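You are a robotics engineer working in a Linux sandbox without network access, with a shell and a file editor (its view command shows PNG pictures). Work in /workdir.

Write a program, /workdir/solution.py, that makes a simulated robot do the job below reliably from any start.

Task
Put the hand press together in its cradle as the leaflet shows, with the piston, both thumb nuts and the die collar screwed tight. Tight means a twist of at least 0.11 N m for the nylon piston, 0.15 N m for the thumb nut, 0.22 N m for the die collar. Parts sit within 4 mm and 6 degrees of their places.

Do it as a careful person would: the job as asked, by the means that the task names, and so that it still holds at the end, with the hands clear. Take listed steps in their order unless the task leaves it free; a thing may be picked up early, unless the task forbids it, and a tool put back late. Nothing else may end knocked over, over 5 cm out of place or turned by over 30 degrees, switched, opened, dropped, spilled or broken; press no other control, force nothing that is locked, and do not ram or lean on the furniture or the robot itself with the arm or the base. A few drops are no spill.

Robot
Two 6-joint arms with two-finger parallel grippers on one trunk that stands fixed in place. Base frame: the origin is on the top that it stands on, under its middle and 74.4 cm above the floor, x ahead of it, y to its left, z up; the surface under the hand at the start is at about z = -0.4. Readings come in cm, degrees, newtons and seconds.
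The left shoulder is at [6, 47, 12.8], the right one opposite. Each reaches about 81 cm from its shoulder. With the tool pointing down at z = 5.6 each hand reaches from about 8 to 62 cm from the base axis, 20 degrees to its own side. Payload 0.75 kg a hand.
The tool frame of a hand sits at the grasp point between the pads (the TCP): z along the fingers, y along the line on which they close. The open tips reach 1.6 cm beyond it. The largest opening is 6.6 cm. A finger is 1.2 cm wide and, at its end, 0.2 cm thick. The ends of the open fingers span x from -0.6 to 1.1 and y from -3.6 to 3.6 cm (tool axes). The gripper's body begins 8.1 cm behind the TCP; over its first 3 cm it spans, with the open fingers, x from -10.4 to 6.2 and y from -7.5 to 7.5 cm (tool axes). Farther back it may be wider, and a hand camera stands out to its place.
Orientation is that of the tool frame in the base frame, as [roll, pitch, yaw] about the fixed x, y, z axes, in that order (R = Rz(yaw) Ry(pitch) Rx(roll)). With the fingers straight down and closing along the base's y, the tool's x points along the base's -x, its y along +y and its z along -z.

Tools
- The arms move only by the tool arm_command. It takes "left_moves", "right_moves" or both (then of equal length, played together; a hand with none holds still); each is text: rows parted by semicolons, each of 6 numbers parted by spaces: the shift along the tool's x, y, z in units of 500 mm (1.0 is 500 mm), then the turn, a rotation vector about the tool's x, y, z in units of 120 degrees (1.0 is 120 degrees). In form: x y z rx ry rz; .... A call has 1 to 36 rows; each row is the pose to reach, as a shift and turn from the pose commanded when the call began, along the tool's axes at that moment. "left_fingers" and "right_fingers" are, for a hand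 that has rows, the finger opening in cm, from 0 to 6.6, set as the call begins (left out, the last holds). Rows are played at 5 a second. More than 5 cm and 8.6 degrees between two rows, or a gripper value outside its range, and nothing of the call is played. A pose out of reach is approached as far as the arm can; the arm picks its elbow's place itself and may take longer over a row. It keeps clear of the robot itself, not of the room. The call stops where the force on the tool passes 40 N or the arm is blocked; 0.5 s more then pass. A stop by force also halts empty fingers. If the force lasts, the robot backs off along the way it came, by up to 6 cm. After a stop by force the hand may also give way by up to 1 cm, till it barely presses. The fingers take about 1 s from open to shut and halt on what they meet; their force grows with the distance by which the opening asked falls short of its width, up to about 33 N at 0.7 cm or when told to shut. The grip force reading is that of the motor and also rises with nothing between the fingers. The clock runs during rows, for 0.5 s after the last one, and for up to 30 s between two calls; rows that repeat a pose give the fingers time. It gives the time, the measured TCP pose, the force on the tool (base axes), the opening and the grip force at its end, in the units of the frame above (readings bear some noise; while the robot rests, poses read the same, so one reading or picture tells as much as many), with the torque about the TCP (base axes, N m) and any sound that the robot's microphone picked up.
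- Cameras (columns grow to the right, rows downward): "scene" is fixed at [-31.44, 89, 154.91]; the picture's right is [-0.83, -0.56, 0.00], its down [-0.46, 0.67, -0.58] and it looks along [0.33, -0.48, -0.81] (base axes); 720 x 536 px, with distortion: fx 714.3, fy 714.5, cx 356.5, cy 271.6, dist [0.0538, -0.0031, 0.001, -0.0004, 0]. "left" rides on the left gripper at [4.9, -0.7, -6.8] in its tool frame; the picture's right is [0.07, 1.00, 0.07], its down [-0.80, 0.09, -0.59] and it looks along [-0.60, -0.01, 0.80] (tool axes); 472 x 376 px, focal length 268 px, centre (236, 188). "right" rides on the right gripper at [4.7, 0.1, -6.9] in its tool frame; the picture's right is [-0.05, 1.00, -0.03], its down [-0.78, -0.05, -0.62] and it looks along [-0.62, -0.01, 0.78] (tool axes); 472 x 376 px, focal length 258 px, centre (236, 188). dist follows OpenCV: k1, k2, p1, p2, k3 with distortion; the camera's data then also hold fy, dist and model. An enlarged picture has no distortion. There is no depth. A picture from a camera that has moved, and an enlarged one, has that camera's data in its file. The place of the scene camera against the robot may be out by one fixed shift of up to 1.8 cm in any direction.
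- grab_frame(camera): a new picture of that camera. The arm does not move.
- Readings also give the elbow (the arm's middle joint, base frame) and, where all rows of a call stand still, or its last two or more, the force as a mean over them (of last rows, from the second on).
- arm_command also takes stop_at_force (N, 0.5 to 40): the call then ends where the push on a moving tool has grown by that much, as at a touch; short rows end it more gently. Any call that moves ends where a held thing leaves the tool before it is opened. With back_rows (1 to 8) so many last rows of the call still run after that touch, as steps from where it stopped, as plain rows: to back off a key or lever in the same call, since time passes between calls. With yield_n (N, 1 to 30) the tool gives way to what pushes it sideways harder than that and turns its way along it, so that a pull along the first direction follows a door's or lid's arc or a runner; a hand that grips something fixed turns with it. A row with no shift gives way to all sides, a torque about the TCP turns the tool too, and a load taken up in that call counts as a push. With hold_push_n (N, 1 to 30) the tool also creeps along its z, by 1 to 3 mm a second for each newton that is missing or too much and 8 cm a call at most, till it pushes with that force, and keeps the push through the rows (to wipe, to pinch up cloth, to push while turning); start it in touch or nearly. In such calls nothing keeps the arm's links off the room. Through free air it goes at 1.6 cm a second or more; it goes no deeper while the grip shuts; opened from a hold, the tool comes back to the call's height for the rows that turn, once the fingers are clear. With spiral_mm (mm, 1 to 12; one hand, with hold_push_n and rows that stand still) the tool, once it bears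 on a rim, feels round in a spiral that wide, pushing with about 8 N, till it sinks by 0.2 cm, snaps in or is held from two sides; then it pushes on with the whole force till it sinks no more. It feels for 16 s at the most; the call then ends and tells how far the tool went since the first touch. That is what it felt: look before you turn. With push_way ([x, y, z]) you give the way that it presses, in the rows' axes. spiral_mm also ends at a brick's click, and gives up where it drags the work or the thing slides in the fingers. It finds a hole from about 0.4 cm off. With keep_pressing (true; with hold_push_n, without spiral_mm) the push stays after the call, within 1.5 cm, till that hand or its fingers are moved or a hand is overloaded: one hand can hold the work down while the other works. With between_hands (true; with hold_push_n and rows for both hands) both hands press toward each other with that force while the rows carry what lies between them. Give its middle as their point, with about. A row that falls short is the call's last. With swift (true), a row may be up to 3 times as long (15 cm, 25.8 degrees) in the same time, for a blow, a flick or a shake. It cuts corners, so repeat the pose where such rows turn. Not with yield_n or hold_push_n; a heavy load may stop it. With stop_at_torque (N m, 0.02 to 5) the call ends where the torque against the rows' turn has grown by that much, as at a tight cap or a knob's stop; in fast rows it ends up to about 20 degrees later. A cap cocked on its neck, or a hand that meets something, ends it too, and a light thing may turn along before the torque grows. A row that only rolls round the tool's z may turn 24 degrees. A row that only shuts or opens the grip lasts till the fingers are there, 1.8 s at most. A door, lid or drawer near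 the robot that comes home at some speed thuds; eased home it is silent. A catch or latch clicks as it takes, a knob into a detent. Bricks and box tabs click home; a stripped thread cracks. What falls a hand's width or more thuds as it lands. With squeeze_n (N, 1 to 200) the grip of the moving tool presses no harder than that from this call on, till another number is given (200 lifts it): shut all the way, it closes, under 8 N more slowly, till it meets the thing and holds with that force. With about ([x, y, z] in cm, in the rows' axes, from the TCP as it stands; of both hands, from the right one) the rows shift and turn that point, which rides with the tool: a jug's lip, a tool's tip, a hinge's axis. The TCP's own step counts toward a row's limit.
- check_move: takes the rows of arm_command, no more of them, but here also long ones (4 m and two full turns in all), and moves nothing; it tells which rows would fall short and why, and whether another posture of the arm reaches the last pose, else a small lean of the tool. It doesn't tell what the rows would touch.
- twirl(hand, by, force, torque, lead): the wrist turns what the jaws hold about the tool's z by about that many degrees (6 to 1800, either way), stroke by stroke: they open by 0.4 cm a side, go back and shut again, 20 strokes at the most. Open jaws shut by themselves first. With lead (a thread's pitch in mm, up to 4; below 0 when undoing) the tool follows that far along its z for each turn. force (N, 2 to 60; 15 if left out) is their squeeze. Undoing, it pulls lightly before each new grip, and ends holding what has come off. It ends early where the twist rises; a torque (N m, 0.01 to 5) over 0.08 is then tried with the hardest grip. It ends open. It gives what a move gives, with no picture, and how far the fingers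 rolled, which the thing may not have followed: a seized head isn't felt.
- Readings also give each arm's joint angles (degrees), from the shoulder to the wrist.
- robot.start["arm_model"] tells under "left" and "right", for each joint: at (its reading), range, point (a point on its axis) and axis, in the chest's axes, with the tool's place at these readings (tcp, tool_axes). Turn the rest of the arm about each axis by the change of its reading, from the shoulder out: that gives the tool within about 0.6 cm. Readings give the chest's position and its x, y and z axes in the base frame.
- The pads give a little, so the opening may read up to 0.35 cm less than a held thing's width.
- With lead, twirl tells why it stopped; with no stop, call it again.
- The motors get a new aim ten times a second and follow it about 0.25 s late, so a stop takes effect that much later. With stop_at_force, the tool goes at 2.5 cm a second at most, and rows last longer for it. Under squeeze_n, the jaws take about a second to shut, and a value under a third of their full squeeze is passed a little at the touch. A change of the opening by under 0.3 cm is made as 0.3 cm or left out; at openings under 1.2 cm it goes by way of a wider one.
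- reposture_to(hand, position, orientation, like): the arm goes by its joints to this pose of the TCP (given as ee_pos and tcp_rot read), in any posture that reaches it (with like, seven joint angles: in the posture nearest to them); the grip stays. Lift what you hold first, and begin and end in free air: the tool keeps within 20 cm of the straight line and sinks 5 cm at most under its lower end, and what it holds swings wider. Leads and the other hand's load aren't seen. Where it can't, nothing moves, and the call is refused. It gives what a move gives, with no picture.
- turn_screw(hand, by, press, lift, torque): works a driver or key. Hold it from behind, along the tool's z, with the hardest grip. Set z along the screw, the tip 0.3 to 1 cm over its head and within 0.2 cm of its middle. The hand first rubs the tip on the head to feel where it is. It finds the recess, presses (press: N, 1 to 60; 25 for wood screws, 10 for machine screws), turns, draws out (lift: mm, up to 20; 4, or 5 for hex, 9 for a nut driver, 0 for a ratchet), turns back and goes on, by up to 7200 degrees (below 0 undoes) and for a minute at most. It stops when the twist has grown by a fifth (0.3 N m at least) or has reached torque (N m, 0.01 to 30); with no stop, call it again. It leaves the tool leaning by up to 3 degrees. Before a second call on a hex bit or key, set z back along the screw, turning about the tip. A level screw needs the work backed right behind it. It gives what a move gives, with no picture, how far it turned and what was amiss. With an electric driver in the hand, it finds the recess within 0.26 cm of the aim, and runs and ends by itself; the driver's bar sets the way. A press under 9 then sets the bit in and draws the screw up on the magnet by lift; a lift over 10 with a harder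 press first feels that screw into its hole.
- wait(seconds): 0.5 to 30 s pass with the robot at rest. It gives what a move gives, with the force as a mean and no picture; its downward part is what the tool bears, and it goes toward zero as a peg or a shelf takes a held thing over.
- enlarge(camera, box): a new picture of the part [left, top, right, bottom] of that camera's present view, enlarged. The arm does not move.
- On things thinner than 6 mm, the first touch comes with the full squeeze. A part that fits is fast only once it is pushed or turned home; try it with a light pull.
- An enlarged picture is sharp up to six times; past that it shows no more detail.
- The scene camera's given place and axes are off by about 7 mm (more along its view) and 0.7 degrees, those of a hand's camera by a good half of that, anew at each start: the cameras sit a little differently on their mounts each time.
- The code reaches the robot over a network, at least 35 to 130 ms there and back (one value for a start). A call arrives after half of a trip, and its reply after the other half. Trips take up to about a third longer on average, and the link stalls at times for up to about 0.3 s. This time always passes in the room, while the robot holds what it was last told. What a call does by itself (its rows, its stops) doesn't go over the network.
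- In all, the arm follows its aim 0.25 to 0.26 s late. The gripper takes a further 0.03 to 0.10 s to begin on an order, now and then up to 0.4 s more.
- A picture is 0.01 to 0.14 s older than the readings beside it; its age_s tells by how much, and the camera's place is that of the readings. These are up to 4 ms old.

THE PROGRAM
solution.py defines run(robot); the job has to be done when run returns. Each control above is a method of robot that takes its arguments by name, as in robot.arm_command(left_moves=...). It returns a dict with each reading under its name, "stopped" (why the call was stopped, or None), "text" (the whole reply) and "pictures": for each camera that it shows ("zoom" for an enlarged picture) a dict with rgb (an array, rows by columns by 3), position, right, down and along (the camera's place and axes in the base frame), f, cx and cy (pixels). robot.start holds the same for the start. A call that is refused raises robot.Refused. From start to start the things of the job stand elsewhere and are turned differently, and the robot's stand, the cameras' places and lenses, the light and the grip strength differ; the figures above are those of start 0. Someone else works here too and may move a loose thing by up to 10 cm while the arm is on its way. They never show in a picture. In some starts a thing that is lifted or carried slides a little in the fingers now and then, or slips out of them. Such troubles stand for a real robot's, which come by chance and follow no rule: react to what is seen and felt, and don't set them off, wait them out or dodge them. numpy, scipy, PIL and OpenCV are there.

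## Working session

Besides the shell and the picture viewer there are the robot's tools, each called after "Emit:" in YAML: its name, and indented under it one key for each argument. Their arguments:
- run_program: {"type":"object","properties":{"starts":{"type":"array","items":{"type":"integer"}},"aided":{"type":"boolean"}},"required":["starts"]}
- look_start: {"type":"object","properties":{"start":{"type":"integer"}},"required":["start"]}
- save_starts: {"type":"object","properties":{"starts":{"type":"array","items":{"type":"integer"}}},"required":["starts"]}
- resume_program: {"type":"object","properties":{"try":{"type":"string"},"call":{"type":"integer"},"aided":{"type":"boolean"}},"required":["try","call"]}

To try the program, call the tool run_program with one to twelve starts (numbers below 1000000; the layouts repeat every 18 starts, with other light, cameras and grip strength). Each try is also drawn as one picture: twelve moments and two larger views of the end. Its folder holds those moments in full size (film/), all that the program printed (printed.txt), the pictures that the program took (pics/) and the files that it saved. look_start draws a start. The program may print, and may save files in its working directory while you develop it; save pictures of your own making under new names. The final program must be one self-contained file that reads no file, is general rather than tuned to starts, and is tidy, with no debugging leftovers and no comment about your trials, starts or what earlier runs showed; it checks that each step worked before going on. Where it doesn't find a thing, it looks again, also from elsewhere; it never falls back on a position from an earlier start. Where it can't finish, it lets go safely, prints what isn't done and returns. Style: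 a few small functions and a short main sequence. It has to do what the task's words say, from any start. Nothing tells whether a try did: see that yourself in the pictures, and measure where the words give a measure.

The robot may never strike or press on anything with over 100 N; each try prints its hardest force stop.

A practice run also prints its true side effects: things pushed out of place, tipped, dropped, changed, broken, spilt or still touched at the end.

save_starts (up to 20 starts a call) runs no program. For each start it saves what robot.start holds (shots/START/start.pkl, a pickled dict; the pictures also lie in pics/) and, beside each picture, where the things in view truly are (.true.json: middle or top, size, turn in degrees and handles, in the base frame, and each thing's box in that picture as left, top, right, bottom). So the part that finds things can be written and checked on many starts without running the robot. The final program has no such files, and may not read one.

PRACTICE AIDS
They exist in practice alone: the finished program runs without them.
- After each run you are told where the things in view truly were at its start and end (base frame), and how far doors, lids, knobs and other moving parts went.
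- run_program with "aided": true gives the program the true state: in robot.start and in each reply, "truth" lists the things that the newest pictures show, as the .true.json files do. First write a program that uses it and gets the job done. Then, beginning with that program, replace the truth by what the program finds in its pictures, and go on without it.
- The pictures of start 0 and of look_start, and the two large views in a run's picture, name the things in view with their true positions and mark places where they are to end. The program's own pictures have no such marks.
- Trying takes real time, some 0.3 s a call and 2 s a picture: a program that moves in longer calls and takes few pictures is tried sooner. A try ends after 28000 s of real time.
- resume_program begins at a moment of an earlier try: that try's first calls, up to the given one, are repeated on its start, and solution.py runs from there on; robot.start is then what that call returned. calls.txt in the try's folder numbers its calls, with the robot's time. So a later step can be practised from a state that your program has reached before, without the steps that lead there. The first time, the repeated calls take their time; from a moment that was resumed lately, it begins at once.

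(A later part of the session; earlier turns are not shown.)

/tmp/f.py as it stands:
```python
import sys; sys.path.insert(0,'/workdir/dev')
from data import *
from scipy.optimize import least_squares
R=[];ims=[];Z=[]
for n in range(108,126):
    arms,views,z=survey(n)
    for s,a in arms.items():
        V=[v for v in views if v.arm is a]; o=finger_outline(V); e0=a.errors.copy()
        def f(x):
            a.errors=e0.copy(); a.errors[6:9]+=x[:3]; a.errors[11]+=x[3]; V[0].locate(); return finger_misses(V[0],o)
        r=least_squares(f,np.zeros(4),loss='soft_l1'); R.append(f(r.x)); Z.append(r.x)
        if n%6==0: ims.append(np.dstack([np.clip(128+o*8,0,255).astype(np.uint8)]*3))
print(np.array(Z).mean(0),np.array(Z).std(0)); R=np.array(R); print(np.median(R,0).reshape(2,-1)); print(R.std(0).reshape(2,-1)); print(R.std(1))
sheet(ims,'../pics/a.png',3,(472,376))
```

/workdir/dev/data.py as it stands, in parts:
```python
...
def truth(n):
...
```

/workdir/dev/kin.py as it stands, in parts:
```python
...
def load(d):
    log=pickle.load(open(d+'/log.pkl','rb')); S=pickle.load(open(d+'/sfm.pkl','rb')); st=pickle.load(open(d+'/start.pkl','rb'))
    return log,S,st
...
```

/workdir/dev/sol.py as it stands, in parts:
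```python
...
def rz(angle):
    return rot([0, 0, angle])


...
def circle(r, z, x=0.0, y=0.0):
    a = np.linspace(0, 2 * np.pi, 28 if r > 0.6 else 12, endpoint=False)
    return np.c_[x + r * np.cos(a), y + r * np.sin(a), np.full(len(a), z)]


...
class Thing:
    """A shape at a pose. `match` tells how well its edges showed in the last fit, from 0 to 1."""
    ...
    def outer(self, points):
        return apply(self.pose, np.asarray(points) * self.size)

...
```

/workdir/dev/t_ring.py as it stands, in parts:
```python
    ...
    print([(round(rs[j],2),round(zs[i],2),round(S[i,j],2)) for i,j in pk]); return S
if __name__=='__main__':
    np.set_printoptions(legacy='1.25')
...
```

```bash
cd /workdir && cat src/55_search.py src/60_planning.py dev/lab.py; cat build.py mk.sh; cat dev/data.py
```

```text
# ---------------------------------------------------------------- searching the bench

class Map:
    """What several views agree on, height by height: level edges, as doubled-angle vectors, and colour."""

    def __init__(self, views, low, high, cell):
        self.views, self.low, self.cell = views, np.array(low, float), cell
        self.size = tuple(int(n) for n in np.subtract(high, low) / cell)
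        self.x, self.y = np.meshgrid(*(self.low[k] + cell * np.arange(self.size[k]) for k in (0, 1)))
        self.places = np.c_[self.x.ravel(), self.y.ravel(), np.zeros(self.x.size)]
        self.images = [log_image(view.rgb, 8 * cell).astype(np.float16) for view in views]
        self.levels = {}

    def level(self, height):
        z = 4 * self.cell * round(height / (4 * self.cell))
        if z not in self.levels:
            edges, colours, weights = 0, 0, 0.02
            for view, image in zip(self.views, self.images):
                flat, valid = view.flattened(image.astype(np.float32), np.r_[self.low, z], self.cell, self.size)
                slope = ((cv2.Sobel(flat, -1, 1, 0) + 1j * cv2.Sobel(flat, -1, 0, 1)) ** 2).sum(2)
                slant = np.hypot(self.x - view.eye[0], self.y - view.eye[1]) / (view.eye[2] - z)
                weight = (cv2.erode(valid.astype(np.uint8), np.ones((3, 3))) / (1 + slant ** 2) ** 2).astype(np.float32)
                edges = edges + weight * slope / (abs(slope) + 0.1)
                colours, weights = colours + weight[..., None] * flat, weights + weight
            self.levels[z] = edges / weights, colours / weights[..., None]
        return self.levels[z]

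    def outline_fit(self, thing, cells):
        """How well the outline of the thing, seen from above, fits when it is shifted to these cells."""
        k = thing.shape.visible(thing.inner(thing.middle + 60 * UP))
        k = k[thing.outer(thing.shape.points[k])[:, 2] < 8][::1 + len(k) // 120]
        points, along = thing.outer(thing.shape.points[k]), thing.shape.along[k] @ thing.pose[:3, :3].T
        vectors = (-(along[:, 0] - 1j * along[:, 1]) ** 2 * thing.shape.length[k]).astype(np.complex64)
        offsets = np.round(points[:, :2] / self.cell).astype(int) @ (1, self.size[0])
        return sum(vector * self.level(z)[0].take(cells + offset, mode="clip")
                   for vector, offset, z in zip(vectors, offsets, points[:, 2])).real / abs(vectors).sum()

    def colour_fit(self, thing):
        """How much each cell stands out from its surroundings in the thing's colour."""
        tint = self.level(thing.middle[2])[1] @ np.float32(TINTS.get(thing.name, (0, 0, 0)))
        return (cv2.GaussianBlur(tint, (0, 0), 5) - cv2.GaussianBlur(tint, (0, 0), 16)).ravel()

    def candidates(self, guesses, known, count=3):
        """The likeliest few places for a thing, each with its likeliest guesses and its colour's fit."""
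        taken = np.zeros(self.size[::-1], np.uint8)
        for other in known:
            outline = (other.outer(other.shape.corners)[:, :2] - self.low) / self.cell
            cv2.fillConvexPoly(taken, cv2.convexHull(outline.astype(np.int32)), 1)
        colour = self.colour_fit(guesses[0]) - taken.ravel()
        cells = np.flatnonzero(colour >= np.sort(colour)[-30000:][0])
        colour, places = np.minimum(colour[cells], 0.3), self.places[cells]
        scores = np.array([self.outline_fit(guess, cells) for guess in guesses]) + colour
        for _ in range(count):
            best = scores.max(0).argmax()
            distance = norm(places - places[best], axis=1) / self.cell
            local = np.where(distance < 4, scores, -1)
            yield [guesses[k].at(moved(guesses[k].pose, places[local[k].argmax()]))
                   for k in np.argsort(-local.max(1))[:5]], colour[best]
            scores[:, distance < 10] = -1


def resting(name, size, turn, height):
    """The thing turned like this over the origin, with its lowest point at this height."""
    shape = SHAPES[name]
    place = -turn @ shape.middle * size
    place[2] = height - size * (shape.corners @ turn[2]).min()
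    return Thing(name, pose(place, turn), size)


def guesses_for(name, size, table):
    """The ways in which a thing may be lying on the bench."""
    def spun(step, tilts=(0,), span=360):
        return [rz(a) @ ry(t) for t in tilts for a in range(0, span, step)]

    if name == "cradle":
        return [resting(name, s, turn, table) for s in (0.96, 1.0, 1.04, 1.08) for turn in spun(3, span=180)]
    turns, heights = {
        "leaflet": ([rz(a) for a in range(-130, -50, 2)], [0]),
        "board": ([rz(a) for a in range(-150, -20, 3)], [0]),
        "pale bar": (spun(3, span=180), [0, 2]),
        "dark bar": (spun(3, span=180), [0, 2]),
        "barrel": (spun(6, span=180) + [turn @ rx(12) for turn in spun(10)], [0, 0.8]),
        "piston": (spun(360) + spun(10, (90, 96, 104)), [0, 0.5]),
    }.get(name, (spun(360, (0, 180)) + spun(30, (20, 38, 90)), [0, 0.8]))
    return [resting(name, size, turn, table + height) for turn in turns for height in heights]


def nearest_views(views, thing, count):
    share = np.array([view.shows(thing.outer(thing.shape.points[::5])).mean() for view in views])
    distance = np.array([norm(view.eye - thing.middle) for view in views])
    return [views[k] for k in np.argsort(-share / distance)[:count] if share[k] > 0.2]


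def search(name, size, table, chart, known):
    """The best match on the map for a thing, away from the known ones."""
    slack = SLACK.get(name, [0.7, 0.7, 0.5, 12, 12, 10, 0.001])
    reaches = chart.cell * np.array([3, 2.5, 2, 1.3, 1, 0.7])
    found = []
    for guesses, colour in chart.candidates(guesses_for(name, size, table), known):
        views = nearest_views(chart.views, guesses[0], 5)
        found += [(fit(guess, views, slack, reaches), colour) for guess in guesses[:1 if name in SLACK else 5]]
    return max(found, key=lambda f: f[0].match + f[1] + 0.04 * f[0].pose[2, 2])[0]


# ---------------------------------------------------------------- planning

# The width between the fingers, the height of the grip on the part, and how far beyond the TCP it lies.
GRIPS = {"pale bar": (2.1, 0.62, 0.6), "dark bar": (2.1, 0.62, 0.7), "piston": (2.18, 5.0, 0.6), "barrel": (2.86, 4.8, 0.3),
         "nut": (2.14, 0.95, 0.9), "die": (2.84, 0.7, 1.15), "collar": (3.84, 0.85, 1.0)}


def hand_points(opening):
    return np.vstack([PALM] + [apply(T, FINGER.points[::2]) for T in finger_poses(np.eye(4), opening)])


def grasp_on(part, spin, lean=0):
    """A tool pose in the part's frame."""
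    _, height, depth = GRIPS[part.name]
    return pose((0, 0, height * part.size), rz(spin) @ ry(lean) @ DOWN) @ pose((-0.35 if lean else -0.1, 0, -depth))


def clearance(points, things, table):
    """The least distance of the points from the bench top and from these things."""
    least = points[:, 2].min() - table
    for thing in things:
        inner = thing.inner(points)
        near = (abs(inner - thing.shape.middle) < np.ptp(thing.shape.corners, axis=0) / 2 + 3).all(1)
        if near.any():
            least = min(least, thing.shape.distance(inner[near]).min() * thing.size)
    return least


# helpers appended for experiments (uses the globals of the built solution)
import pickle,sys,os,time,glob
sys.path.insert(0,'/workdir/dev')
from show import sheet
np.set_printoptions(precision=2,suppress=True,linewidth=200)
def v6(T): return np.r_[T[:3,3],rotvec(T)]
def setup(robot,n):
    x,z=pickle.load(open(f'/workdir/dev/cal/{n}.pkl','rb'))
    if 'arm_model' not in robot.start or 'left' not in robot.start.get('pictures',{}):
        import types; st=pickle.load(open(f'/workdir/dev/cal/start{n}.pkl','rb'))
        arms={s:Arm(types.SimpleNamespace(start=st),s) for s in x}
        for a in arms.values(): a.robot=robot; a.take(robot.start)
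    else: arms={s:Arm(robot,s) for s in x}
    for s in x: arms[s].errors=x[s]
    return arms,z,[Thing(*a) for a in pickle.load(open(f'/workdir/dev/cal/things{n}.pkl','rb'))]
IMS=[]
def snap(view,things,label=''):
    im=cv2.resize(view.rgb,(590,470),interpolation=cv2.INTER_AREA if view.rgb.shape[1]>600 else cv2.INTER_CUBIC); k=590/view.rgb.shape[1]
    for th,col in zip(things,[(0,255,255),(255,0,255),(0,255,0)]*9):
        for u in view.project(th.edges(view,[o for o in things if o is not th])[0]): cv2.circle(im,tuple(int(a) for a in ((u+.5)*k-.5)*16),14,col,-1,cv2.LINE_AA,4)
    cv2.putText(im,label,(5,20),0,.6,(255,0,0),2); IMS.append(im); sheet(list(IMS[-12:]),'sheet.png',3)
def say(arm,label=''):
    r=arm.reply; s=arm.side
    print('%-10s t%.0f'%(label,r['t']),arm.tool[:3,3],'F',np.array(r[s+'_ft_force']),'M',np.array(r[s+'_torque']),'open',r[s+'_opening'],(r['stopped'] or '')[:70],flush=True)
def extra(r):
    print('   ',' | '.join(l for l in r['text'].split('\n') if not l.startswith(('left','right','t:','chest'))),flush=True)
def level(part):
    a=part.pose[:3,2]; y=unit(np.cross(UP,a)+[0,1e-6,0]); return part.at(pose(part.pose[:3,3],np.c_[np.cross(y,a),y,a]))
def go(A,T,top=None,opening=None):
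    def high(T):
        for t in np.arange(top or 0,-1,-2):
            U=raised(T,max(0,t-T[2,3]))
            if A.solve(U) is not None: return U
    a,b=high(A.tool),high(T)
    if a[2,3]-A.tool[2,3]>.5: A.move(a,pace=3)
    A.travel(A.solve(b),opening); A.move(T,pace=3)
def look(A,part,G,others,label,slack=[.5,.5,.3,5,5,3,.001]):
    vs=[]
    for h in (7,3.5):
        A.move(raised(part.pose@G,h)); vs.append(A.close_view(part.middle,norm(np.ptp(part.shape.corners,axis=0))*.6+.5))
    p=fit(part,vs,slack,[.5,.3,.2,.1,.07],others); print(label,v6(inv(part.pose)@p.pose),'%.2f'%p.match,'tilt %.1f'%tilt(p.pose)); snap(vs[-1],[p],label); return p
def inhand(A,part,held,label,slack=[.15,.04,.1,.7,4,2,.001]):
    p=part.at(A.tool@held); v=A.close_view(p.middle,norm(np.ptp(part.shape.corners,axis=0))*.55+.3)
    q=fit(p,[v],slack,[.3,.2,.1,.07],frame=pose(A.tool[:3,3],A.tool[:3,:3])); h=inv(A.tool)@q.pose
    print(label,'in hand',h[:3,3],'axis',np.degrees(h[:2,2]),'change',h[:3,3]-held[:3,3],'%.2f'%q.match); snap(v,[q],label); return h
def pick(A,part,G,label):
    w=GRIPS[part.name][0]*part.size
    A.settle(raised(part.pose@G,2),.1,opening=w+1.4); A.settle(part.pose@G,.07); say(A,'at'); A.grip(0); say(A,'shut'); held=inv(A.tool)@part.pose
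    A.move(raised(A.tool,5),pace=1.5); return inhand(A,part,held,label)
def true(robot,side,word):
    return [(t['centre'],t['yaw'],t['tilt']) for t in robot.grab_frame(camera=side).get('truth',[]) if word in t['name']]
def spin(A,axis,angle,rate,drop=0,opening=None,**o):
    """turn clockwise (from above) about the vertical through axis"""
    n=int(np.ceil(abs(angle)/rate)); T=A.tool
    steps=[inv(T)@moved(T,[0,0,-drop*k],[0,0,-angle*k],axis) for k in np.arange(1,n+1)/n]
    A.play(steps+steps[-1:]*2,opening,**o); return -wrapped(heading(A.tool[:3,0])-heading(T[:3,0])+angle)+angle
def roll(A,angle,rate=20,opening=None,**o):
    n=int(np.ceil(abs(angle)/rate)); q=A.joints[5]
    steps=[pose(turn=rz(angle*k)) for k in np.arange(1,n+1)/n]
    A.play(steps+steps[-1:]*2,opening,**o); return -A.sign*(A.joints[5]-q)
def wrist(A): return -A.sign*A.joints[5]
LOG=[]
def keep(v,label):
    LOG.append(dict(label=label,side=v.arm.side,**{k:getattr(v,k) for k in('joints','opening','rgb','read','lens')})); pickle.dump(LOG,open('views.pkl','wb')); return v
def nudge(A,point,goal,tol=.03,tries=6):
    """lean the wrist so that this point of the tool comes over goal"""
    for k in range(tries):
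        T=A.tool; p=apply(T,point); e=np.r_[(goal-p)[:2],0]; print('   nudge',e[:2],'%.2f'%(p-goal)[2])
        if norm(e)<tol: break
        w=A.chain(A.joints+A.errors[:6])[2][4]
        S=inv(T)@moved(T,turn=swing(p-w,p+e-w),about=w); A.play([S]*2)
def measure(A,th,others,h,radius,label,slack=[.5,.5,.3,1,1,3,.001],point=None):
    point=th.middle if point is None else point; b=heading(point-A.pivots[0]); vs=[]
    go(A,pose(point+[0,0,h],rz(b+120)@DOWN),20,WIDE)
    for w in (-120,0,120):
        if w>-120: roll(A,w-wrist(A))
        vs.append(keep(A.close_view(point,radius),label))
    p=fit(th,vs,slack,[.5,.3,.2,.1,.07],others); print(label,v6(inv(th.pose)@p.pose),'%.2f'%p.match,'tilt %.1f'%tilt(p.pose)); snap(vs[1],[p],label); return p
def descend(A,goal,held,hs,word=None,force=12):
    for h in hs:
        A.move(raised(goal@inv(held),h),pace=.4,stop_at_force=force); r=A.reply
        print('  %.1f'%h,(A.tool@held)[:3,3]-goal[:3,3],r[A.side+'_ft_force'],true(A.robot,A.side,word) if word else '',(r['stopped'] or '')[:20])
        if r['stopped']: break
def approach(A,T,tip,tol=.05):
    """arrive at T from above with the tip (tool frame) right over its place"""
    A.move(raised(T,3)); A.follow(line(A.tool,raised(T,.6),.4)); A.follow(line(A.tool,raised(T,.3),.4)); T=raised(T,.3)
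    side=unit(np.cross(UP,T[:3,3]-A.pivots[0]))
    for k in range(8):
        e=apply(A.tool,tip)-apply(T,tip); print('   approach',e,rotvec(A.tool@inv(T)))
        if norm(e[:2])<tol and abs(e[2])<.2: break
        here=moved(T,e*(.7 if k else 0),rotvec(A.tool@inv(T))*.5,apply(T,tip))
        A.follow([here,moved(T,2*UP+side),moved(T,2*UP+side)]+line(moved(T,2*UP+side),raised(T,1.6),.3)+line(raised(T,1.6),T,.2))
def views_of(run,arms,label):
    out=[]
    for d in pickle.load(open(f'/workdir/runs/{run}/views.pkl','rb')):
        if d['label']==label: v=View.__new__(View); v.__dict__.update(d); v.arm=arms[d['side']]; v.locate(); out.append(v)
    return out
def helix(T,drop,radius,n=32,per=8):
    return [moved(T,np.r_[radius*np.sin(np.pi*k/n)*np.array([np.cos(2*np.pi*k/per),np.sin(2*np.pi*k/per)]),-drop*k/n]) for k in range(n+1)]
def screw(A,axis,tipz,word,width,w0,w1,off=0.0):
    """axis: point; the fingers hold the part already"""
    robot=A.robot; s=A.side
    def tell(l): print('  %-8s'%l,A.tool[:3,3]-axis,A.reply[s+'_ft_force'],A.reply[s+'_torque'][2],A.opening,[t for t in true(robot,s,word) if t[0][2]>5],(A.reply['stopped'] or '')[:50])
    A.play([np.eye(4)]*3,0,squeeze_n=6)
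    for stroke in range(14):
        a=roll(A,w1-wrist(A),15,stop_at_torque=.1); tell('%.0f'%a); stop=A.reply['stopped']
        A.grip(width+.8)
        if stop: break
        roll(A,w0-wrist(A)); A.play([np.eye(4)]*4,0)
    roll(A,w0-wrist(A)); A.play([np.eye(4)]*4,0,squeeze_n=200); tell('hard')
    for k in range(8):
        a=roll(A,6,3); tell('%.1f'%a)
    extra(A.reply); A.grip(width+.8); A.move(raised(A.tool,5)); tell('up')
import glob,sys
src=''.join(open(f).read() for f in sorted(glob.glob('/workdir/src/*.py')))
extra=open(sys.argv[1]).read() if len(sys.argv)>1 else ''
open('/workdir/dev/sol.py','w').write(src)
if len(sys.argv)>1 or 'def run(' in src: open('/workdir/solution.py','w').write(src.rstrip()+'\n'+('\n\n'+extra if extra else ''))
#!/bin/bash
cd /workdir; cat dev/lab.py $1 > /tmp/extra.py; python3 build.py /tmp/extra.py
import sys,glob,pickle,types,os,time
sys.path.insert(0,'/workdir/dev')
from sol import *
from show import sheet
np.set_printoptions(precision=2,suppress=True,linewidth=220)
NAMES={'pale press bar':'pale bar','dark press bar':'dark bar','brass barrel':'barrel','steel die':'die','nylon piston':'piston','thumb nut':'nut','die collar':'collar','press cradle':'cradle'}
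def truth(n):
    import json
    out=[]
    for k in (n%18,n%18+18):
      for c in ('scene','right','left'):
        for t in json.load(open(f'/workdir/shots/{k}/pics/000_{c}.true.json'))['things']:
            if not any(o['name']==t['name'] and norm(np.subtract(o['centre'],t['centre']))<.5 for o in out): out.append(t)
    for t in out: t['kind']=NAMES.get(t['name'])
    return out
def survey(n,cal=True):
    st,log=pickle.load(open(glob.glob(f'/workdir/runs/00[78]_start{n}/log.pkl')[0],'rb'))
    rb=types.SimpleNamespace(start=st); arms={s:Arm(rb,s) for s in('right','left')}; views=[]; z=None
    if cal:
        x,z=pickle.load(open(f'/workdir/dev/cal/{n}.pkl','rb'))
        for s in arms: arms[s].errors=x[s]
    for k,p in enumerate(log):
        if n<117 and k==0: continue
        a=arms[p['side']]; a.joints=p['q']; a.opening=p['opening']; views.append(View(a,p,p['rgb']))
    return arms,views,z
def true_things(n,dz=0):
    out=[]; tr=truth(n); s=[t['size'][0]/31.2 for t in tr if t['kind']=='cradle'][0]
    for t in tr:
        if t['kind']: out.append((t,s))
    return out
def draw(view,things,k=1,col=(0,255,255),im=None,occl=True):
    if im is None: im=cv2.resize(view.rgb,None,fx=k,fy=k,interpolation=cv2.INTER_CUBIC)
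    for th in things:
        P=th.edges(view,[o for o in things if o is not th] if occl else [])[0]
        for u in view.project(P): cv2.circle(im,tuple(int(a) for a in ((u+.5)*k-.5)*16),16,col,-1,cv2.LINE_AA,4)
    return im
def crop(view,things,size=240,pad=1.3):
    th=things[0]; u=view.project(th.outer(th.shape.corners)); c=(u.min(0)+u.max(0))/2; h=(u.max(0)-u.min(0)).max()/2*pad; k=size/2/h
    M=np.array([[k,0,size/2-k*c[0]],[0,k,size/2-k*c[1]]]); im=cv2.warpAffine(view.rgb,M,(size,size),flags=cv2.INTER_CUBIC)
    for t in things:
        for p in view.project(t.edges(view,[o for o in things if o is not t])[0]): cv2.circle(im,tuple(int(a) for a in (M@np.r_[p,1])*16),14,(0,255,255),-1,cv2.LINE_AA,4)
    return im
def load_views(run,n):
    st=pickle.load(open(f'/workdir/dev/cal/start{n}.pkl','rb')); x,z=pickle.load(open(f'/workdir/dev/cal/{n}.pkl','rb'))
    arms={s:Arm(types.SimpleNamespace(start=st),s) for s in x}
    for s in x: arms[s].errors=x[s]
    out=[]
    for d in pickle.load(open(f'/workdir/runs/{run}_start{n}/views.pkl','rb')):
        v=View.__new__(View); v.__dict__.update(d); v.arm=arms[d['side']]; v.locate(); out.append(v)
    return arms,out,z,{a[0]:Thing(*a) for a in pickle.load(open(f'/workdir/dev/cal/things{n}.pkl','rb'))}
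def v6(T): return np.r_[T[:3,3],rotvec(T)]
```

```bash
cd /workdir && for f in e3 e5 e6 e14 e17 e18 e19 e20; do echo "#### $f"; cat exp/$f.py; done; ls runs; cat dev/t_all.py
```

```text
#### e3
def run(robot):
    arms,z,things=setup(robot,108); L,R=arms['left'],arms['right']
    th={t.name:t for t in things}; cr,pi=th['cradle'],level(th['piston']); s=cr.size
    c,g=pickle.load(open('/workdir/runs/009_start108/state.pkl','rb')); cr=cr.at(c); bar=th['pale bar'].at(g)
    go(L,pose([24,44,26],DOWN),opening=WIDE)
    others=[t for t in things if t.name not in('piston','pale bar')]+[Thing('robot',pose([0,0,z]),1)]
    spot=np.array([21,-19,z]); best=[]
    for spin in (0,180):
        for lean in (-75,-65,-55,-45,45,55,65,75):
            G=grasp_on(pi,spin,lean); T=pi.pose@G
            if T[2,2]>0: continue
            c1=clearance(apply(T,hand_points(3.6)),others,z); q=R.solve(T)
            for yaw in range(0,360,30):
                U=pose(spot,rz(yaw))@G; c2=clearance(apply(U,hand_points(3.6)),others,z); q2=R.solve(U)
                if q is not None and q2 is not None and min(c1,c2)>.1: best.append((abs(q[3])+abs(q2[3])+abs(q[5]-q2[5])/3,spin,lean,yaw,c1,c2,q,q2))
    best.sort(key=lambda b:b[0]); print(len(best),best[:3]); _,spin,lean,yaw,*_=best[0]; G=grasp_on(pi,spin,lean)
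    go(R,raised(pi.pose@G,7),18,WIDE); pi=level(look(R,pi,G,[],'piston'))
    held=pick(R,pi,G,'piston')
    goal=pose(spot,rz(yaw)); go(R,raised(goal@inv(held),3),16); held=inhand(R,pi,held,'upright')
    R.settle(raised(goal@inv(held),1.2),.1); say(R,'over')
    R.move(raised(goal@inv(held),-.8),pace=.3,stop_at_force=6); say(R,'down'); print(v6(inv(goal)@R.tool@held))
    pi=pi.at(R.tool@held); R.grip(4.5); R.move(raised(R.tool,5))
    pi=pi.at(pose(pi.pose[:3,3])); G=grasp_on(pi,0)
    go(R,raised(pi.pose@G,7),16,WIDE); pi=look(R,pi,G,[],'stands',[.5,.5,.2,1,1,1,.001]); pi=pi.at(pose(pi.pose[:3,3]))
    held=pick(R,pi,G,'piston')
    for yaw in (-40,40,0):
        goal=pose(bar.outer([0,0,2.5]),rz(yaw)); go(R,raised(goal@inv(held),2.5),18); held=inhand(R,pi,held,'over')
        p=pi.at(R.tool@held); v=R.wide_view(); b=fit(bar,[v],[.3,.3,.15,.2,.2,.5,.001],[.4,.2,.1],[p,cr]); print('bar',v6(inv(bar.pose)@b.pose),b.match); snap(v,[b,p],'bar'); bar=b
    goal=pose(bar.outer([0,0,2.5]),rz(0)); R.settle(raised(goal@inv(held),.6),.04); say(R,'ready'); print(v6(inv(goal)@R.tool@held))
    pickle.dump((cr.pose,bar.pose,held),open('state.pkl','wb'))
    R.move(raised(goal@inv(held),-1.6),pace=.25,stop_at_force=6); say(R,'down'); print(v6(inv(goal)@R.tool@held))
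    for k in range(3):
        extra(R.take(robot.twirl(hand='right',by=360,force=15,torque=.16,lead=1.5))); say(R,'twirl'); print(v6(inv(goal)@R.tool@held))
    R.move(raised(R.tool,4),WIDE); v=R.wide_view(); p=fit(pi.at(goal),[v],[.3,.3,1,2,2,1,.001],[1,.6,.4,.2,.1]); snap(v,[p,bar],'end'); print(v6(inv(goal)@p.pose))
#### e5
def run(robot):
    arms,z,things=setup(robot,108); L,R=arms['left'],arms['right']
    th={t.name:t for t in things}; cr=th['cradle']; s=cr.size
    c,b,_=pickle.load(open('/workdir/runs/012_start108/state.pkl','rb')); cr=cr.at(c); bar=th['pale bar'].at(b); pi=th['piston'].at(b@pose([0,0,BAR*s]))
    ba=th['barrel']; others=[t for t in things if t.name not in('piston','pale bar','barrel')]+[Thing('robot',pose([0,0,z]),1)]
    best=[]
    for spin in range(0,360,45):
        G=grasp_on(ba,spin); T=ba.pose@G; q=R.solve(T); c1=clearance(apply(T,PALM),others,z)
        for flip in (0,180):
            goal=pi.pose@pose([0,0,1.32*s],rz(flip)); q2=R.solve(raised(goal@G,7))
            if q is not None and q2 is not None and R.solve(raised(T,7)) is not None: best.append((abs(q[5])+abs(q2[5])-100*min(c1,2),spin,flip,c1))
    best.sort(); print(best[:5]); _,spin,flip,_=best[0]; G=grasp_on(ba,spin)
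    go(R,raised(ba.pose@G,7),20,WIDE); ba=look(R,ba,G,[],'barrel',[.5,.5,.3,5,5,6,.001]); print(true(robot,'right','barrel'))
    held=pick(R,ba,G,'barrel')
    goal=pi.pose@pose([0,0,1.32*s],rz(flip)); top=(6.6-1.32)*s
    go(R,raised(goal@inv(held),top+2.5),20); held=inhand(R,ba,held,'over')
    for dx in (-3,0):
        R.settle(raised(goal@inv(held)@pose([dx,0,0]),top+2),.1); p=ba.at(R.tool@held); v=R.wide_view()
        p2=fit(pi,[v],[.3,.3,.05,.1,.1,.01,.001],[.4,.2,.1],[p,cr]); print('piston',v6(inv(pi.pose)@p2.pose),p2.match)
        b2=fit(bar,[v],[.3,.3,.15,.2,.2,.5,.001],[.4,.2,.1],[p,cr,pi]); print('bar',v6(inv(bar.pose)@b2.pose),b2.match); snap(v,[p2,p,b2],'piston')
    R.settle(raised(goal@inv(held),top+.7),.04); say(R,'ready'); print(v6(inv(goal)@R.tool@held)); print(true(robot,'right','barrel'))
    pickle.dump((cr.pose,bar.pose,held),open('state.pkl','wb'))
    for h in (top-.5,top-1.5,2.5,1.5,.5,0,-.5):
        R.move(raised(goal@inv(held),h),pace=.3,stop_at_force=12); say(R,'down %.1f'%h); print('    ',v6(inv(goal)@R.tool@held))
        if R.reply['stopped']: break
    print(true(robot,'right','barrel'))
    R.grip(4.2); R.move(raised(R.tool,4),WIDE); v=R.wide_view(); p=fit(ba.at(goal),[v],[.1,.1,.5,.3,.3,3,.001],[.6,.4,.2,.1]); snap(v,[p,bar],'end'); print(v6(inv(goal)@p.pose),p.match)
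    print(true(robot,'right','barrel'),true(robot,'right','cradle'))
#### e6
def run(robot):
    arms,z,things=setup(robot,108); L,R=arms['left'],arms['right']
    th={t.name:t for t in things}; cr=th['cradle']; s=cr.size
    c,b,_=pickle.load(open('/workdir/runs/012_start108/state.pkl','rb')); cr=cr.at(c); pale=th['pale bar'].at(b); pi=th['piston'].at(b@pose([0,0,BAR*s]))
    ba=th['barrel'].at(pi.pose@pose([0,0,1.32*s])); bar=th['dark bar']
    go(R,pose([24,-40,26],DOWN),24,WIDE)
    if bar.pose[1,0]<0: bar=bar.at(bar.pose@pose(turn=rz(180)))
    G=pose([9.0*s,0,1.0],ry(-10)@np.diag([1,-1,-1.]))@pose([-.35,0,0])
    go(L,raised(bar.pose@G,12),20,WIDE); say(L,'hover')
    vs=[L.wide_view()]
    L.settle(raised(bar.pose@G,5),.1); vs.append(L.wide_view())
    b2=fit(bar,vs,[.5,.5,.3,1,1,2,.001],[.5,.3,.2,.15]); print('bar',v6(inv(bar.pose)@b2.pose),b2.match); bar=b2; snap(vs[1],[bar],'hover')
    L.settle(raised(bar.pose@G,2),.1,opening=4.2); say(L,'above')
    L.settle(bar.pose@G,.06); say(L,'at')
    L.grip(0); say(L,'shut'); held=inv(L.tool)@bar.pose
    L.move(raised(L.tool,3),pace=1); say(L,'lift'); L.move(raised(L.tool,8)); say(L,'lift')
    v=L.wide_view(); b2=fit(bar.at(L.tool@held),[v],[.1,.05,.1,.5,2,.5,.001],[.4,.2,.15],frame=L.tool); snap(v,[b2],'held')
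    print('held',v6(inv(held)@inv(L.tool)@b2.pose),b2.match); held=inv(L.tool)@b2.pose
    goal=ba.pose@pose([0,0,.33*s])
    go(L,raised(goal@inv(held),11),20); say(L,'over')
    for h in (11,7.5):
        L.settle(raised(goal@inv(held),h),.06); say(L,'over'); v=L.wide_view()
        b2=fit(bar.at(L.tool@held),[v],[.1,.05,.1,.5,2,.5,.001],[.4,.2,.15],frame=L.tool)
        print('held',v6(inv(held)@inv(L.tool)@b2.pose),b2.match); held=inv(L.tool)@b2.pose
        c2=fit(cr,[v],[.4,.4,.2,.3,.3,1,.001],[.5,.3,.2,.15],[b2,pale,ba]); print('cradle',v6(inv(cr.pose)@c2.pose),c2.match)
        p2=fit(pale,[v],[.4,.4,.2,.3,.3,1,.001],[.5,.3,.2,.15],[b2,cr,ba]); print('pale',v6(inv(pale.pose)@p2.pose),p2.match)
        ba2=fit(ba,[v],[.4,.4,.05,.1,.1,1,.001],[.5,.3,.2,.15],[b2,cr]); print('barrel',v6(inv(ba.pose)@ba2.pose),ba2.match); ba=ba2
        goal=ba.pose@pose([0,0,.33*s]); snap(v,[b2,ba,cr],'over')
    L.settle(raised(goal@inv(held),6.5),.04); say(L,'ready'); print(true(robot,'left','dark'),true(robot,'left','barrel'))
    for h in (5.3,4,3,2,1,.3,-.3,-.8):
        L.move(raised(goal@inv(held),h),pace=.4,stop_at_force=12); say(L,'down %g'%h); print('    ',v6(inv(goal)@L.tool@held),true(robot,'left','dark'))
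        if L.reply['stopped']: break
    snap(L.wide_view(),[bar.at(goal),ba],'seated')
    L.grip(3.6); say(L,'open'); L.move(raised(L.tool,8)); v=L.wide_view(); snap(v,[bar.at(goal),ba],'done')
    go(L,pose([24,44,26],DOWN),24,opening=WIDE)
#### e14
def run(robot):
    arms,z,things=setup(robot,108); L,R=arms['left'],arms['right']
    th={t.name:t for t in things}; cr=th['cradle']; s=cr.size
    ba=th['barrel'].at(pose([28.56,-1.8,6.35],rz(90))); bar=th['dark bar'].at(ba.pose@pose([0,0,.33]))
    T=ba.pose@pose([0,0,.33+BAR+1.58],rz(-90)@DOWN)@pose([-.35,0,0])
    go(R,raised(T,6),18,WIDE); R.settle(raised(T,5.5),.1); R.follow(line(R.tool,raised(T,1),.3))
    for k in range(8):
        R.follow(line(R.tool,raised(R.tool,-.6),.15)); print(R.tool[:3,3]-T[:3,3],R.reply['right_ft_force'],true(robot,'right','dark'))
        if R.reply['right_ft_force'][2]>30: break
    R.move(raised(R.tool,9))
    bar=measure(R,bar,[ba],10,7,'bar'); ba=measure(R,ba,[bar],8,6.5,'barrel')
    pickle.dump((ba.pose,bar.pose),open('state.pkl','wb'))
    nut=[t for t in things if t.name=='nut'][0]
    nut=measure(R,nut.at(pose(nut.pose[:3,3])),[],5,2,'nut'); nut=nut.at(pose(nut.pose[:3,3])); G=grasp_on(nut,30)
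    go(R,raised(nut.pose@G,4),5); held=pick(R,nut,G,'nut')
    goal=pose(ba.outer([-STUD_X,0,.33+BAR]),rz(-30)); go(R,raised(goal@inv(held),6),18); held=inhand(R,nut,held,'over')
    approach(R,raised(goal@inv(held),1.3),held[:3,3])
    for k in range(5):
        R.follow(line(R.tool,raised(R.tool,-.4),.2)); print((R.tool@held)[:3,3]-goal[:3,3],R.reply['right_ft_force'],true(robot,'right','nut'))
        if R.reply['right_ft_force'][2]>9: break
    w=wrist(R); print(w); screw(R,goal[:3,3],0,'nut',2.14,w,min(w+180,150))
#### e17
def run(robot):
    arms,z,things=setup(robot,108); L,R=arms['left'],arms['right']
    def tell(l):
        t=robot.grab_frame(camera='right')['truth']; print(l,L.tool[:3,3],L.reply['left_ft_force'],[(k['centre'],k['yaw'],k['tilt']) for k in t if 'dark' in k['name'] or 'barrel' in k['name']]); 
        if 'sound' in L.reply['text'] or 'hear' in L.reply['text']: extra(L.reply)
    L.move(raised(L.tool,5)); tell('up')
    G=pose([8.6,0,1.0],ry(-10)@np.diag([1,-1,-1.]))@pose([-.35,0,0]); T=pose([28.65,-1.7,11.3-.62],rz(91))@G
    L.settle(raised(T,4),.1,opening=4); L.settle(T,.06); L.play([np.eye(4)]*4,0,squeeze_n=200); tell('shut')
    for d in (.5,.4,.4,.4,-.8,-.4,-.4,-.4,-.4,-.4,-.4,-.4):
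        L.follow(line(L.tool,raised(L.tool,d),.15)); tell('%4.1f'%d)
#### e18
def run(robot):
    arms,z,things=setup(robot,108); L,R=arms['left'],arms['right']
    def tell(l):
        t=robot.grab_frame(camera='right')['truth']; print(l,L.tool[:3,3],L.reply['left_ft_force'],[(k['centre'],k['yaw'],k['tilt']) for k in t if 'dark' in k['name'] or 'barrel' in k['name']]); 
    p=np.array([28.62,-1.7,13.6])
    L.move(raised(L.tool,5),WIDE); T=pose(p+[0,0,1.58],rz(0)@DOWN)@pose([-.35,0,0]); go(L,raised(T,3),10); approach(L,T,[0,0,1.6],.08)
    for k in range(20):
        L.follow(line(L.tool,raised(L.tool,-.7),.15)); tell('push')
        if L.reply['stopped'] or L.reply['left_ft_force'][2]>30: break
    L.move(raised(L.tool,11)); tell('up'); go(L,pose([24,44,26],DOWN),24,opening=WIDE)
    go(R,pose([24,-20,22],DOWN),20)
#### e19
def run(robot):
    arms,z,things=setup(robot,108); L,R=arms['left'],arms['right']
    th={t.name:t for t in things}; cr=th['cradle']; s=cr.size
    ba=th['barrel'].at(pose([28.56,-1.8,6.35],rz(90))); bar=th['dark bar'].at(ba.pose@pose([0,0,.33]))
    ba=measure(R,ba,[bar],8,6.5,'barrel')
    T=pose(ba.outer([-STUD_X,0,.33+BAR+2.1]),rz(90)@DOWN); go(R,raised(T,4),12,2.9); approach(R,raised(T,-.3),[0,0,1.6],.07)
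    for sgn in (1,-1):
        for k in range(12):
            if abs(wrist(R)+15*sgn)>155: break
            roll(R,15*sgn,4,stop_at_torque=.2); print('%.0f'%wrapped(heading(-R.tool[:3,0])-90),R.tool[:3,3]-T[:3,3],R.reply['right_torque'][2],R.opening)
            if R.reply['stopped']: break
        roll(R,-29-wrist(R))
    R.move(raised(R.tool,6))
    nut=[t for t in things if t.name=='nut'][0]
    nut=measure(R,nut.at(pose(nut.pose[:3,3])),[],5,2,'nut'); nut=nut.at(pose(nut.pose[:3,3])); G=pose([0,0,2.05],rz(30)@DOWN)@pose([-.3,0,0])
    ba=measure(R,ba,[bar],8,6.5,'barrel'); pickle.dump((ba.pose,bar.pose),open('state.pkl','wb'))
    go(R,raised(nut.pose@G,4),18); held=pick(R,nut,G,'nut')
    goal=pose(ba.outer([-STUD_X,0,.33+BAR]),rz(60)); go(R,raised(goal@inv(held),6),18); held=inhand(R,nut,held,'over')
    approach(R,raised(goal@inv(held),1.3),held[:3,3])
    for k in range(4):
        R.follow(line(R.tool,raised(R.tool,-.35),.2)); print((R.tool@held)[:3,3]-goal[:3,3],R.reply['right_ft_force'],true(robot,'right','nut')[:1])
    R.grip(2.9); print(true(robot,'right','nut')); R.settle(T,.06); roll(R,-100-wrist(R))
    screw(R,goal[:3,3],0,'nut',2.14,-100,40)
#### e20
def run(robot):
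    arms,z,things=setup(robot,108); L,R=arms['left'],arms['right']
    th={t.name:t for t in things}; cr=th['cradle']; s=cr.size
    b,d=pickle.load(open('/workdir/runs/029_start108/state.pkl','rb')); ba=th['barrel'].at(b); bar=th['dark bar'].at(d)
    T=pose(ba.outer([-STUD_X,0,.33+BAR+1.95]),rz(90)@DOWN); go(R,raised(T,4),12,2.9); R.settle(T,.07); roll(R,-100-wrist(R))
    screw(R,T[:3,3],0,'nut',2.14,-100,40)
    die=th['die']; die=measure(R,die.at(pose(die.pose[:3,3])),[],5,2.2,'die'); die=die.at(pose(die.pose[:3,3])); G=pose([0,0,1.9],rz(30)@DOWN)@pose([-.3,0,0])
    ba=measure(R,ba,[bar],8,6.5,'barrel')
    go(R,raised(die.pose@G,4),18); held=pick(R,die,G,'die')
    goal=pose(ba.outer([0,0,6.24-.49]),rz(60)); go(R,raised(goal@inv(held),4),20); held=inhand(R,die,held,'over')
    approach(R,raised(goal@inv(held),.6),held[:3,3])
    for k in range(4):
        R.follow(line(R.tool,raised(R.tool,-.3),.2)); print((R.tool@held)[:3,3]-goal[:3,3],R.reply['right_ft_force'],true(robot,'right','steel'))
    R.grip(3.9); print(true(robot,'right','steel')); R.move(raised(R.tool,4))
    die=measure(R,die.at(goal),[ba],5,2.2,'die on')
    co=th['collar']; co=measure(R,co.at(pose(co.pose[:3,3])),[],5,2.8,'collar'); co=co.at(pose(co.pose[:3,3])); G=pose([0,0,1.85],rz(30)@DOWN)@pose([-.2,0,0])
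    go(R,raised(co.pose@G,4),6); held=pick(R,co,G,'collar')
    goal=pose(die.outer([0,0,.87+.3-1.58]),rz(60)); go(R,raised(goal@inv(held),5),20); held=inhand(R,co,held,'over')
    approach(R,raised(goal@inv(held),1.6),held[:3,3])
    for k in range(6):
        R.follow(line(R.tool,raised(R.tool,-.35),.2)); print((R.tool@held)[:3,3]-goal[:3,3],R.reply['right_ft_force'],true(robot,'right','collar'))
        if R.reply['right_ft_force'][2]>7: break
    R.grip(4.7); R.settle(pose(goal[:3,3]+[0,0,1.7],R.tool[:3,:3]),.06); roll(R,-150-wrist(R))
    screw(R,goal[:3,3],0,'collar',3.84,-150,150)
    measure(R,co.at(goal),[ba,die],5,2.8,'collar on',[.3,.3,1,1,1,1,.001])
002_start4
004_start0
005_start0
005_start1
006_start0
007_start108
007_start109
007_start110
007_start111
007_start112
007_start113
007_start114
007_start115
007_start116
008_start117
008_start118
008_start119
008_start120
008_start121
008_start122
008_start123
008_start124
008_start125
009_start108
010_start108
010_start109
011_start108
012_start108
013_start108
014_start108
015_start108
016_start108
017_start108
018_start108
019_start108
020_start108
021_start108
022_start108
023_start108
024_start108
025_start108
026_start108
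027_start108
028_start108
029_start108
030_start108
from data import *
for n in map(int,sys.argv[1:]):
    arms,views,z=survey(n); tr=truth(n); t0=time.time()
    M=Map(views,(4,-72),(72,66),.45); known=[]
    known.append(search('cradle',1,z,M,known)); s=known[0].size
    known.append(search('leaflet',1,z,Map(views,(36,-45),(76,40),.45),known))
    for name in('dark bar','pale bar'): known.append(search(name,s,z,M,known))
    board=search('board',s,z,Map([v for v in views if v.eye[1]<15],(4,-72),(72,0),.4),known)
    M=Map([v for v in views if v.eye[1]<15],(8,-70),(62,2),.15)
    for name in('barrel','piston','collar','nut','nut','die'): known.append(search(name,s,z,M,known))
    out=[]
    for f in known+[board]:
        ts=[t for t in tr if t['kind']==f.name or(not t['kind'] and {'board':'parts board'}.get(f.name,f.name) in t['name'])] or [dict(centre=[0,0,0],tilt=0)]
        t=min(ts,key=lambda t:norm(f.middle-t['centre'])); d=norm(f.middle-t['centre']); dt=tilt(f.pose)-t['tilt']
        out.append('%s %.2f'%(f.name[:4],f.match)+(' D%.1f'%d if d>.8 else '')+(' T%.0f'%dt if abs(dt)>5 else ''))
    print(n,'s%+.3f'%(s-[t for t in tr if t['kind']=='cradle'][0]['size'][0]/31.2),' | '.join(out),'t%.0f'%(time.time()-t0),flush=True)
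    pickle.dump([(f.name,f.pose,f.size,f.match) for f in known+[board]],open(f'cal/things{n}.pkl','wb'))
```

View /workdir/start0/pics/000_scene.png

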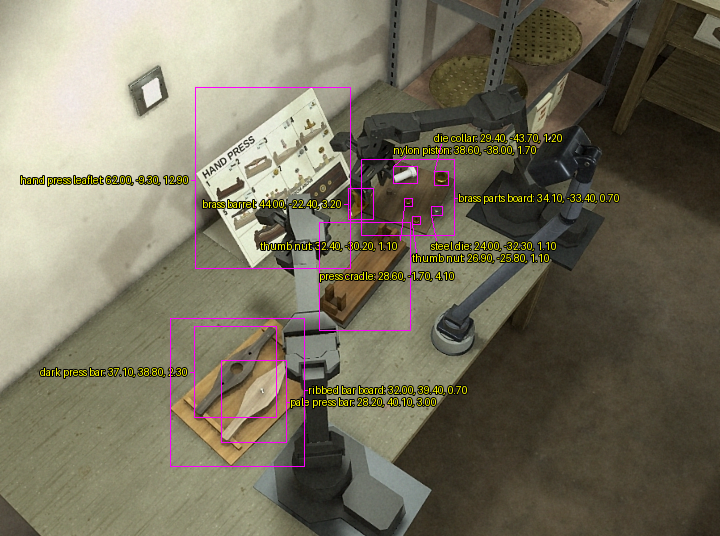

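```bash
cd /workdir/dev && cat > t_plot.py <<'E'
from data import *
def top(things,extra=(),k=3.0,label=''):
    im=np.full((int(80*k),int(150*k),3),255,np.uint8)
    P=lambda p:np.c_[(75-p[:,1])*k,(75-p[:,0])*k].astype(np.int32)
    for th in things:
        col={'board':(230,200,170),'leaflet':(200,200,200),'cradle':(150,90,40),'pale bar':(230,180,60),'dark bar':(60,60,60)}.get(th.name,(200,0,0))
        cv2.fillConvexPoly(im,cv2.convexHull(P(th.outer(th.shape.corners))),col)
    for sg in(1,-1):
        c=tuple(P(np.array([[6,47*sg]]))[0]); cv2.circle(im,c,int(7*k),(0,0,255),1); cv2.circle(im,c,int(55*k),(0,0,255),1)
    cv2.circle(im,tuple(P(np.zeros((1,2)))[0]),int(6.5*k),(0,0,255),1)
    for t in extra:
        c=np.array(t['centre']); sx,sy=t['size'][:2]; q=c+np.array([[a*sx/2,b*sy/2,0] for a,b in((1,1),(1,-1),(-1,-1),(-1,1))])@rz(t['yaw']).T
        cv2.polylines(im,[P(q)],True,(0,150,0),1)
    cv2.putText(im,label,(3,15),0,.5,(0,0,0),1); cv2.rectangle(im,(0,0),(im.shape[1]-1,im.shape[0]-1),(0,0,0))
    return im
if __name__=='__main__':
    ims=[]; names=set()
    for n in range(108,126):
        th=[Thing(*a) for a in pickle.load(open(f'cal/things{n}.pkl','rb'))]; th=th[-1:]+th[:-1]
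        tr=truth(n); names|={t['name'] for t in tr}
        ims.append(top(th,[t for t in tr if not t['kind']],label=f'L{n%18}'))
    print(names)
    cv2.imwrite('/tmp/lay.png',np.vstack([np.hstack(ims[i:i+3]) for i in range(0,18,3)])[...,::-1])
E
python3 t_plot.py; cat show.py
```

```text
{'nylon piston', 'die collar', 'press cradle', 'pale press bar', 'steel die', 'dark press bar', 'thumb nut', 'brass barrel', 'ribbed bar board', 'brass parts board', 'hand press leaflet'}
import cv2,numpy as np
def sheet(ims,path,cols=4,size=None):
    ims=[cv2.resize(i,size,interpolation=cv2.INTER_AREA if i.shape[1]>size[0] else cv2.INTER_CUBIC) if size else i for i in ims]
    while len(ims)%cols: ims.append(np.zeros_like(ims[0]))
    cv2.imwrite(path,np.vstack([np.hstack(ims[i:i+cols]) for i in range(0,len(ims),cols)])[...,::-1])
def plot(x,y,title='',c=None,size=(300,240)):
    im=np.full((size[1],size[0],3),255,np.uint8); x=np.array(x,float); y=np.array(y,float)
    x0,x1,y0,y1=x.min(),x.max()+1e-9,y.min(),y.max()+1e-9
    f=lambda a,b:(int(10+(a-x0)/(x1-x0)*(size[0]-20)),int(size[1]-10-(b-y0)/(y1-y0)*(size[1]-45)))
    cv2.line(im,f(x0,0),f(x1,0),(200,200,200)); cv2.line(im,f(0,y0),f(0,y1),(200,200,200))
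    for k,(a,b) in enumerate(zip(x,y)): cv2.circle(im,f(a,b),2,(0,0,255) if c is None or c[k] else (255,0,0),-1)
    cv2.putText(im,title,(3,12),0,.42,(0,0,0)); cv2.putText(im,'x %.2f..%.2f y %.2f..%.2f'%(x0,x1,y0,y1),(3,27),0,.42,(0,0,0)); return im
```

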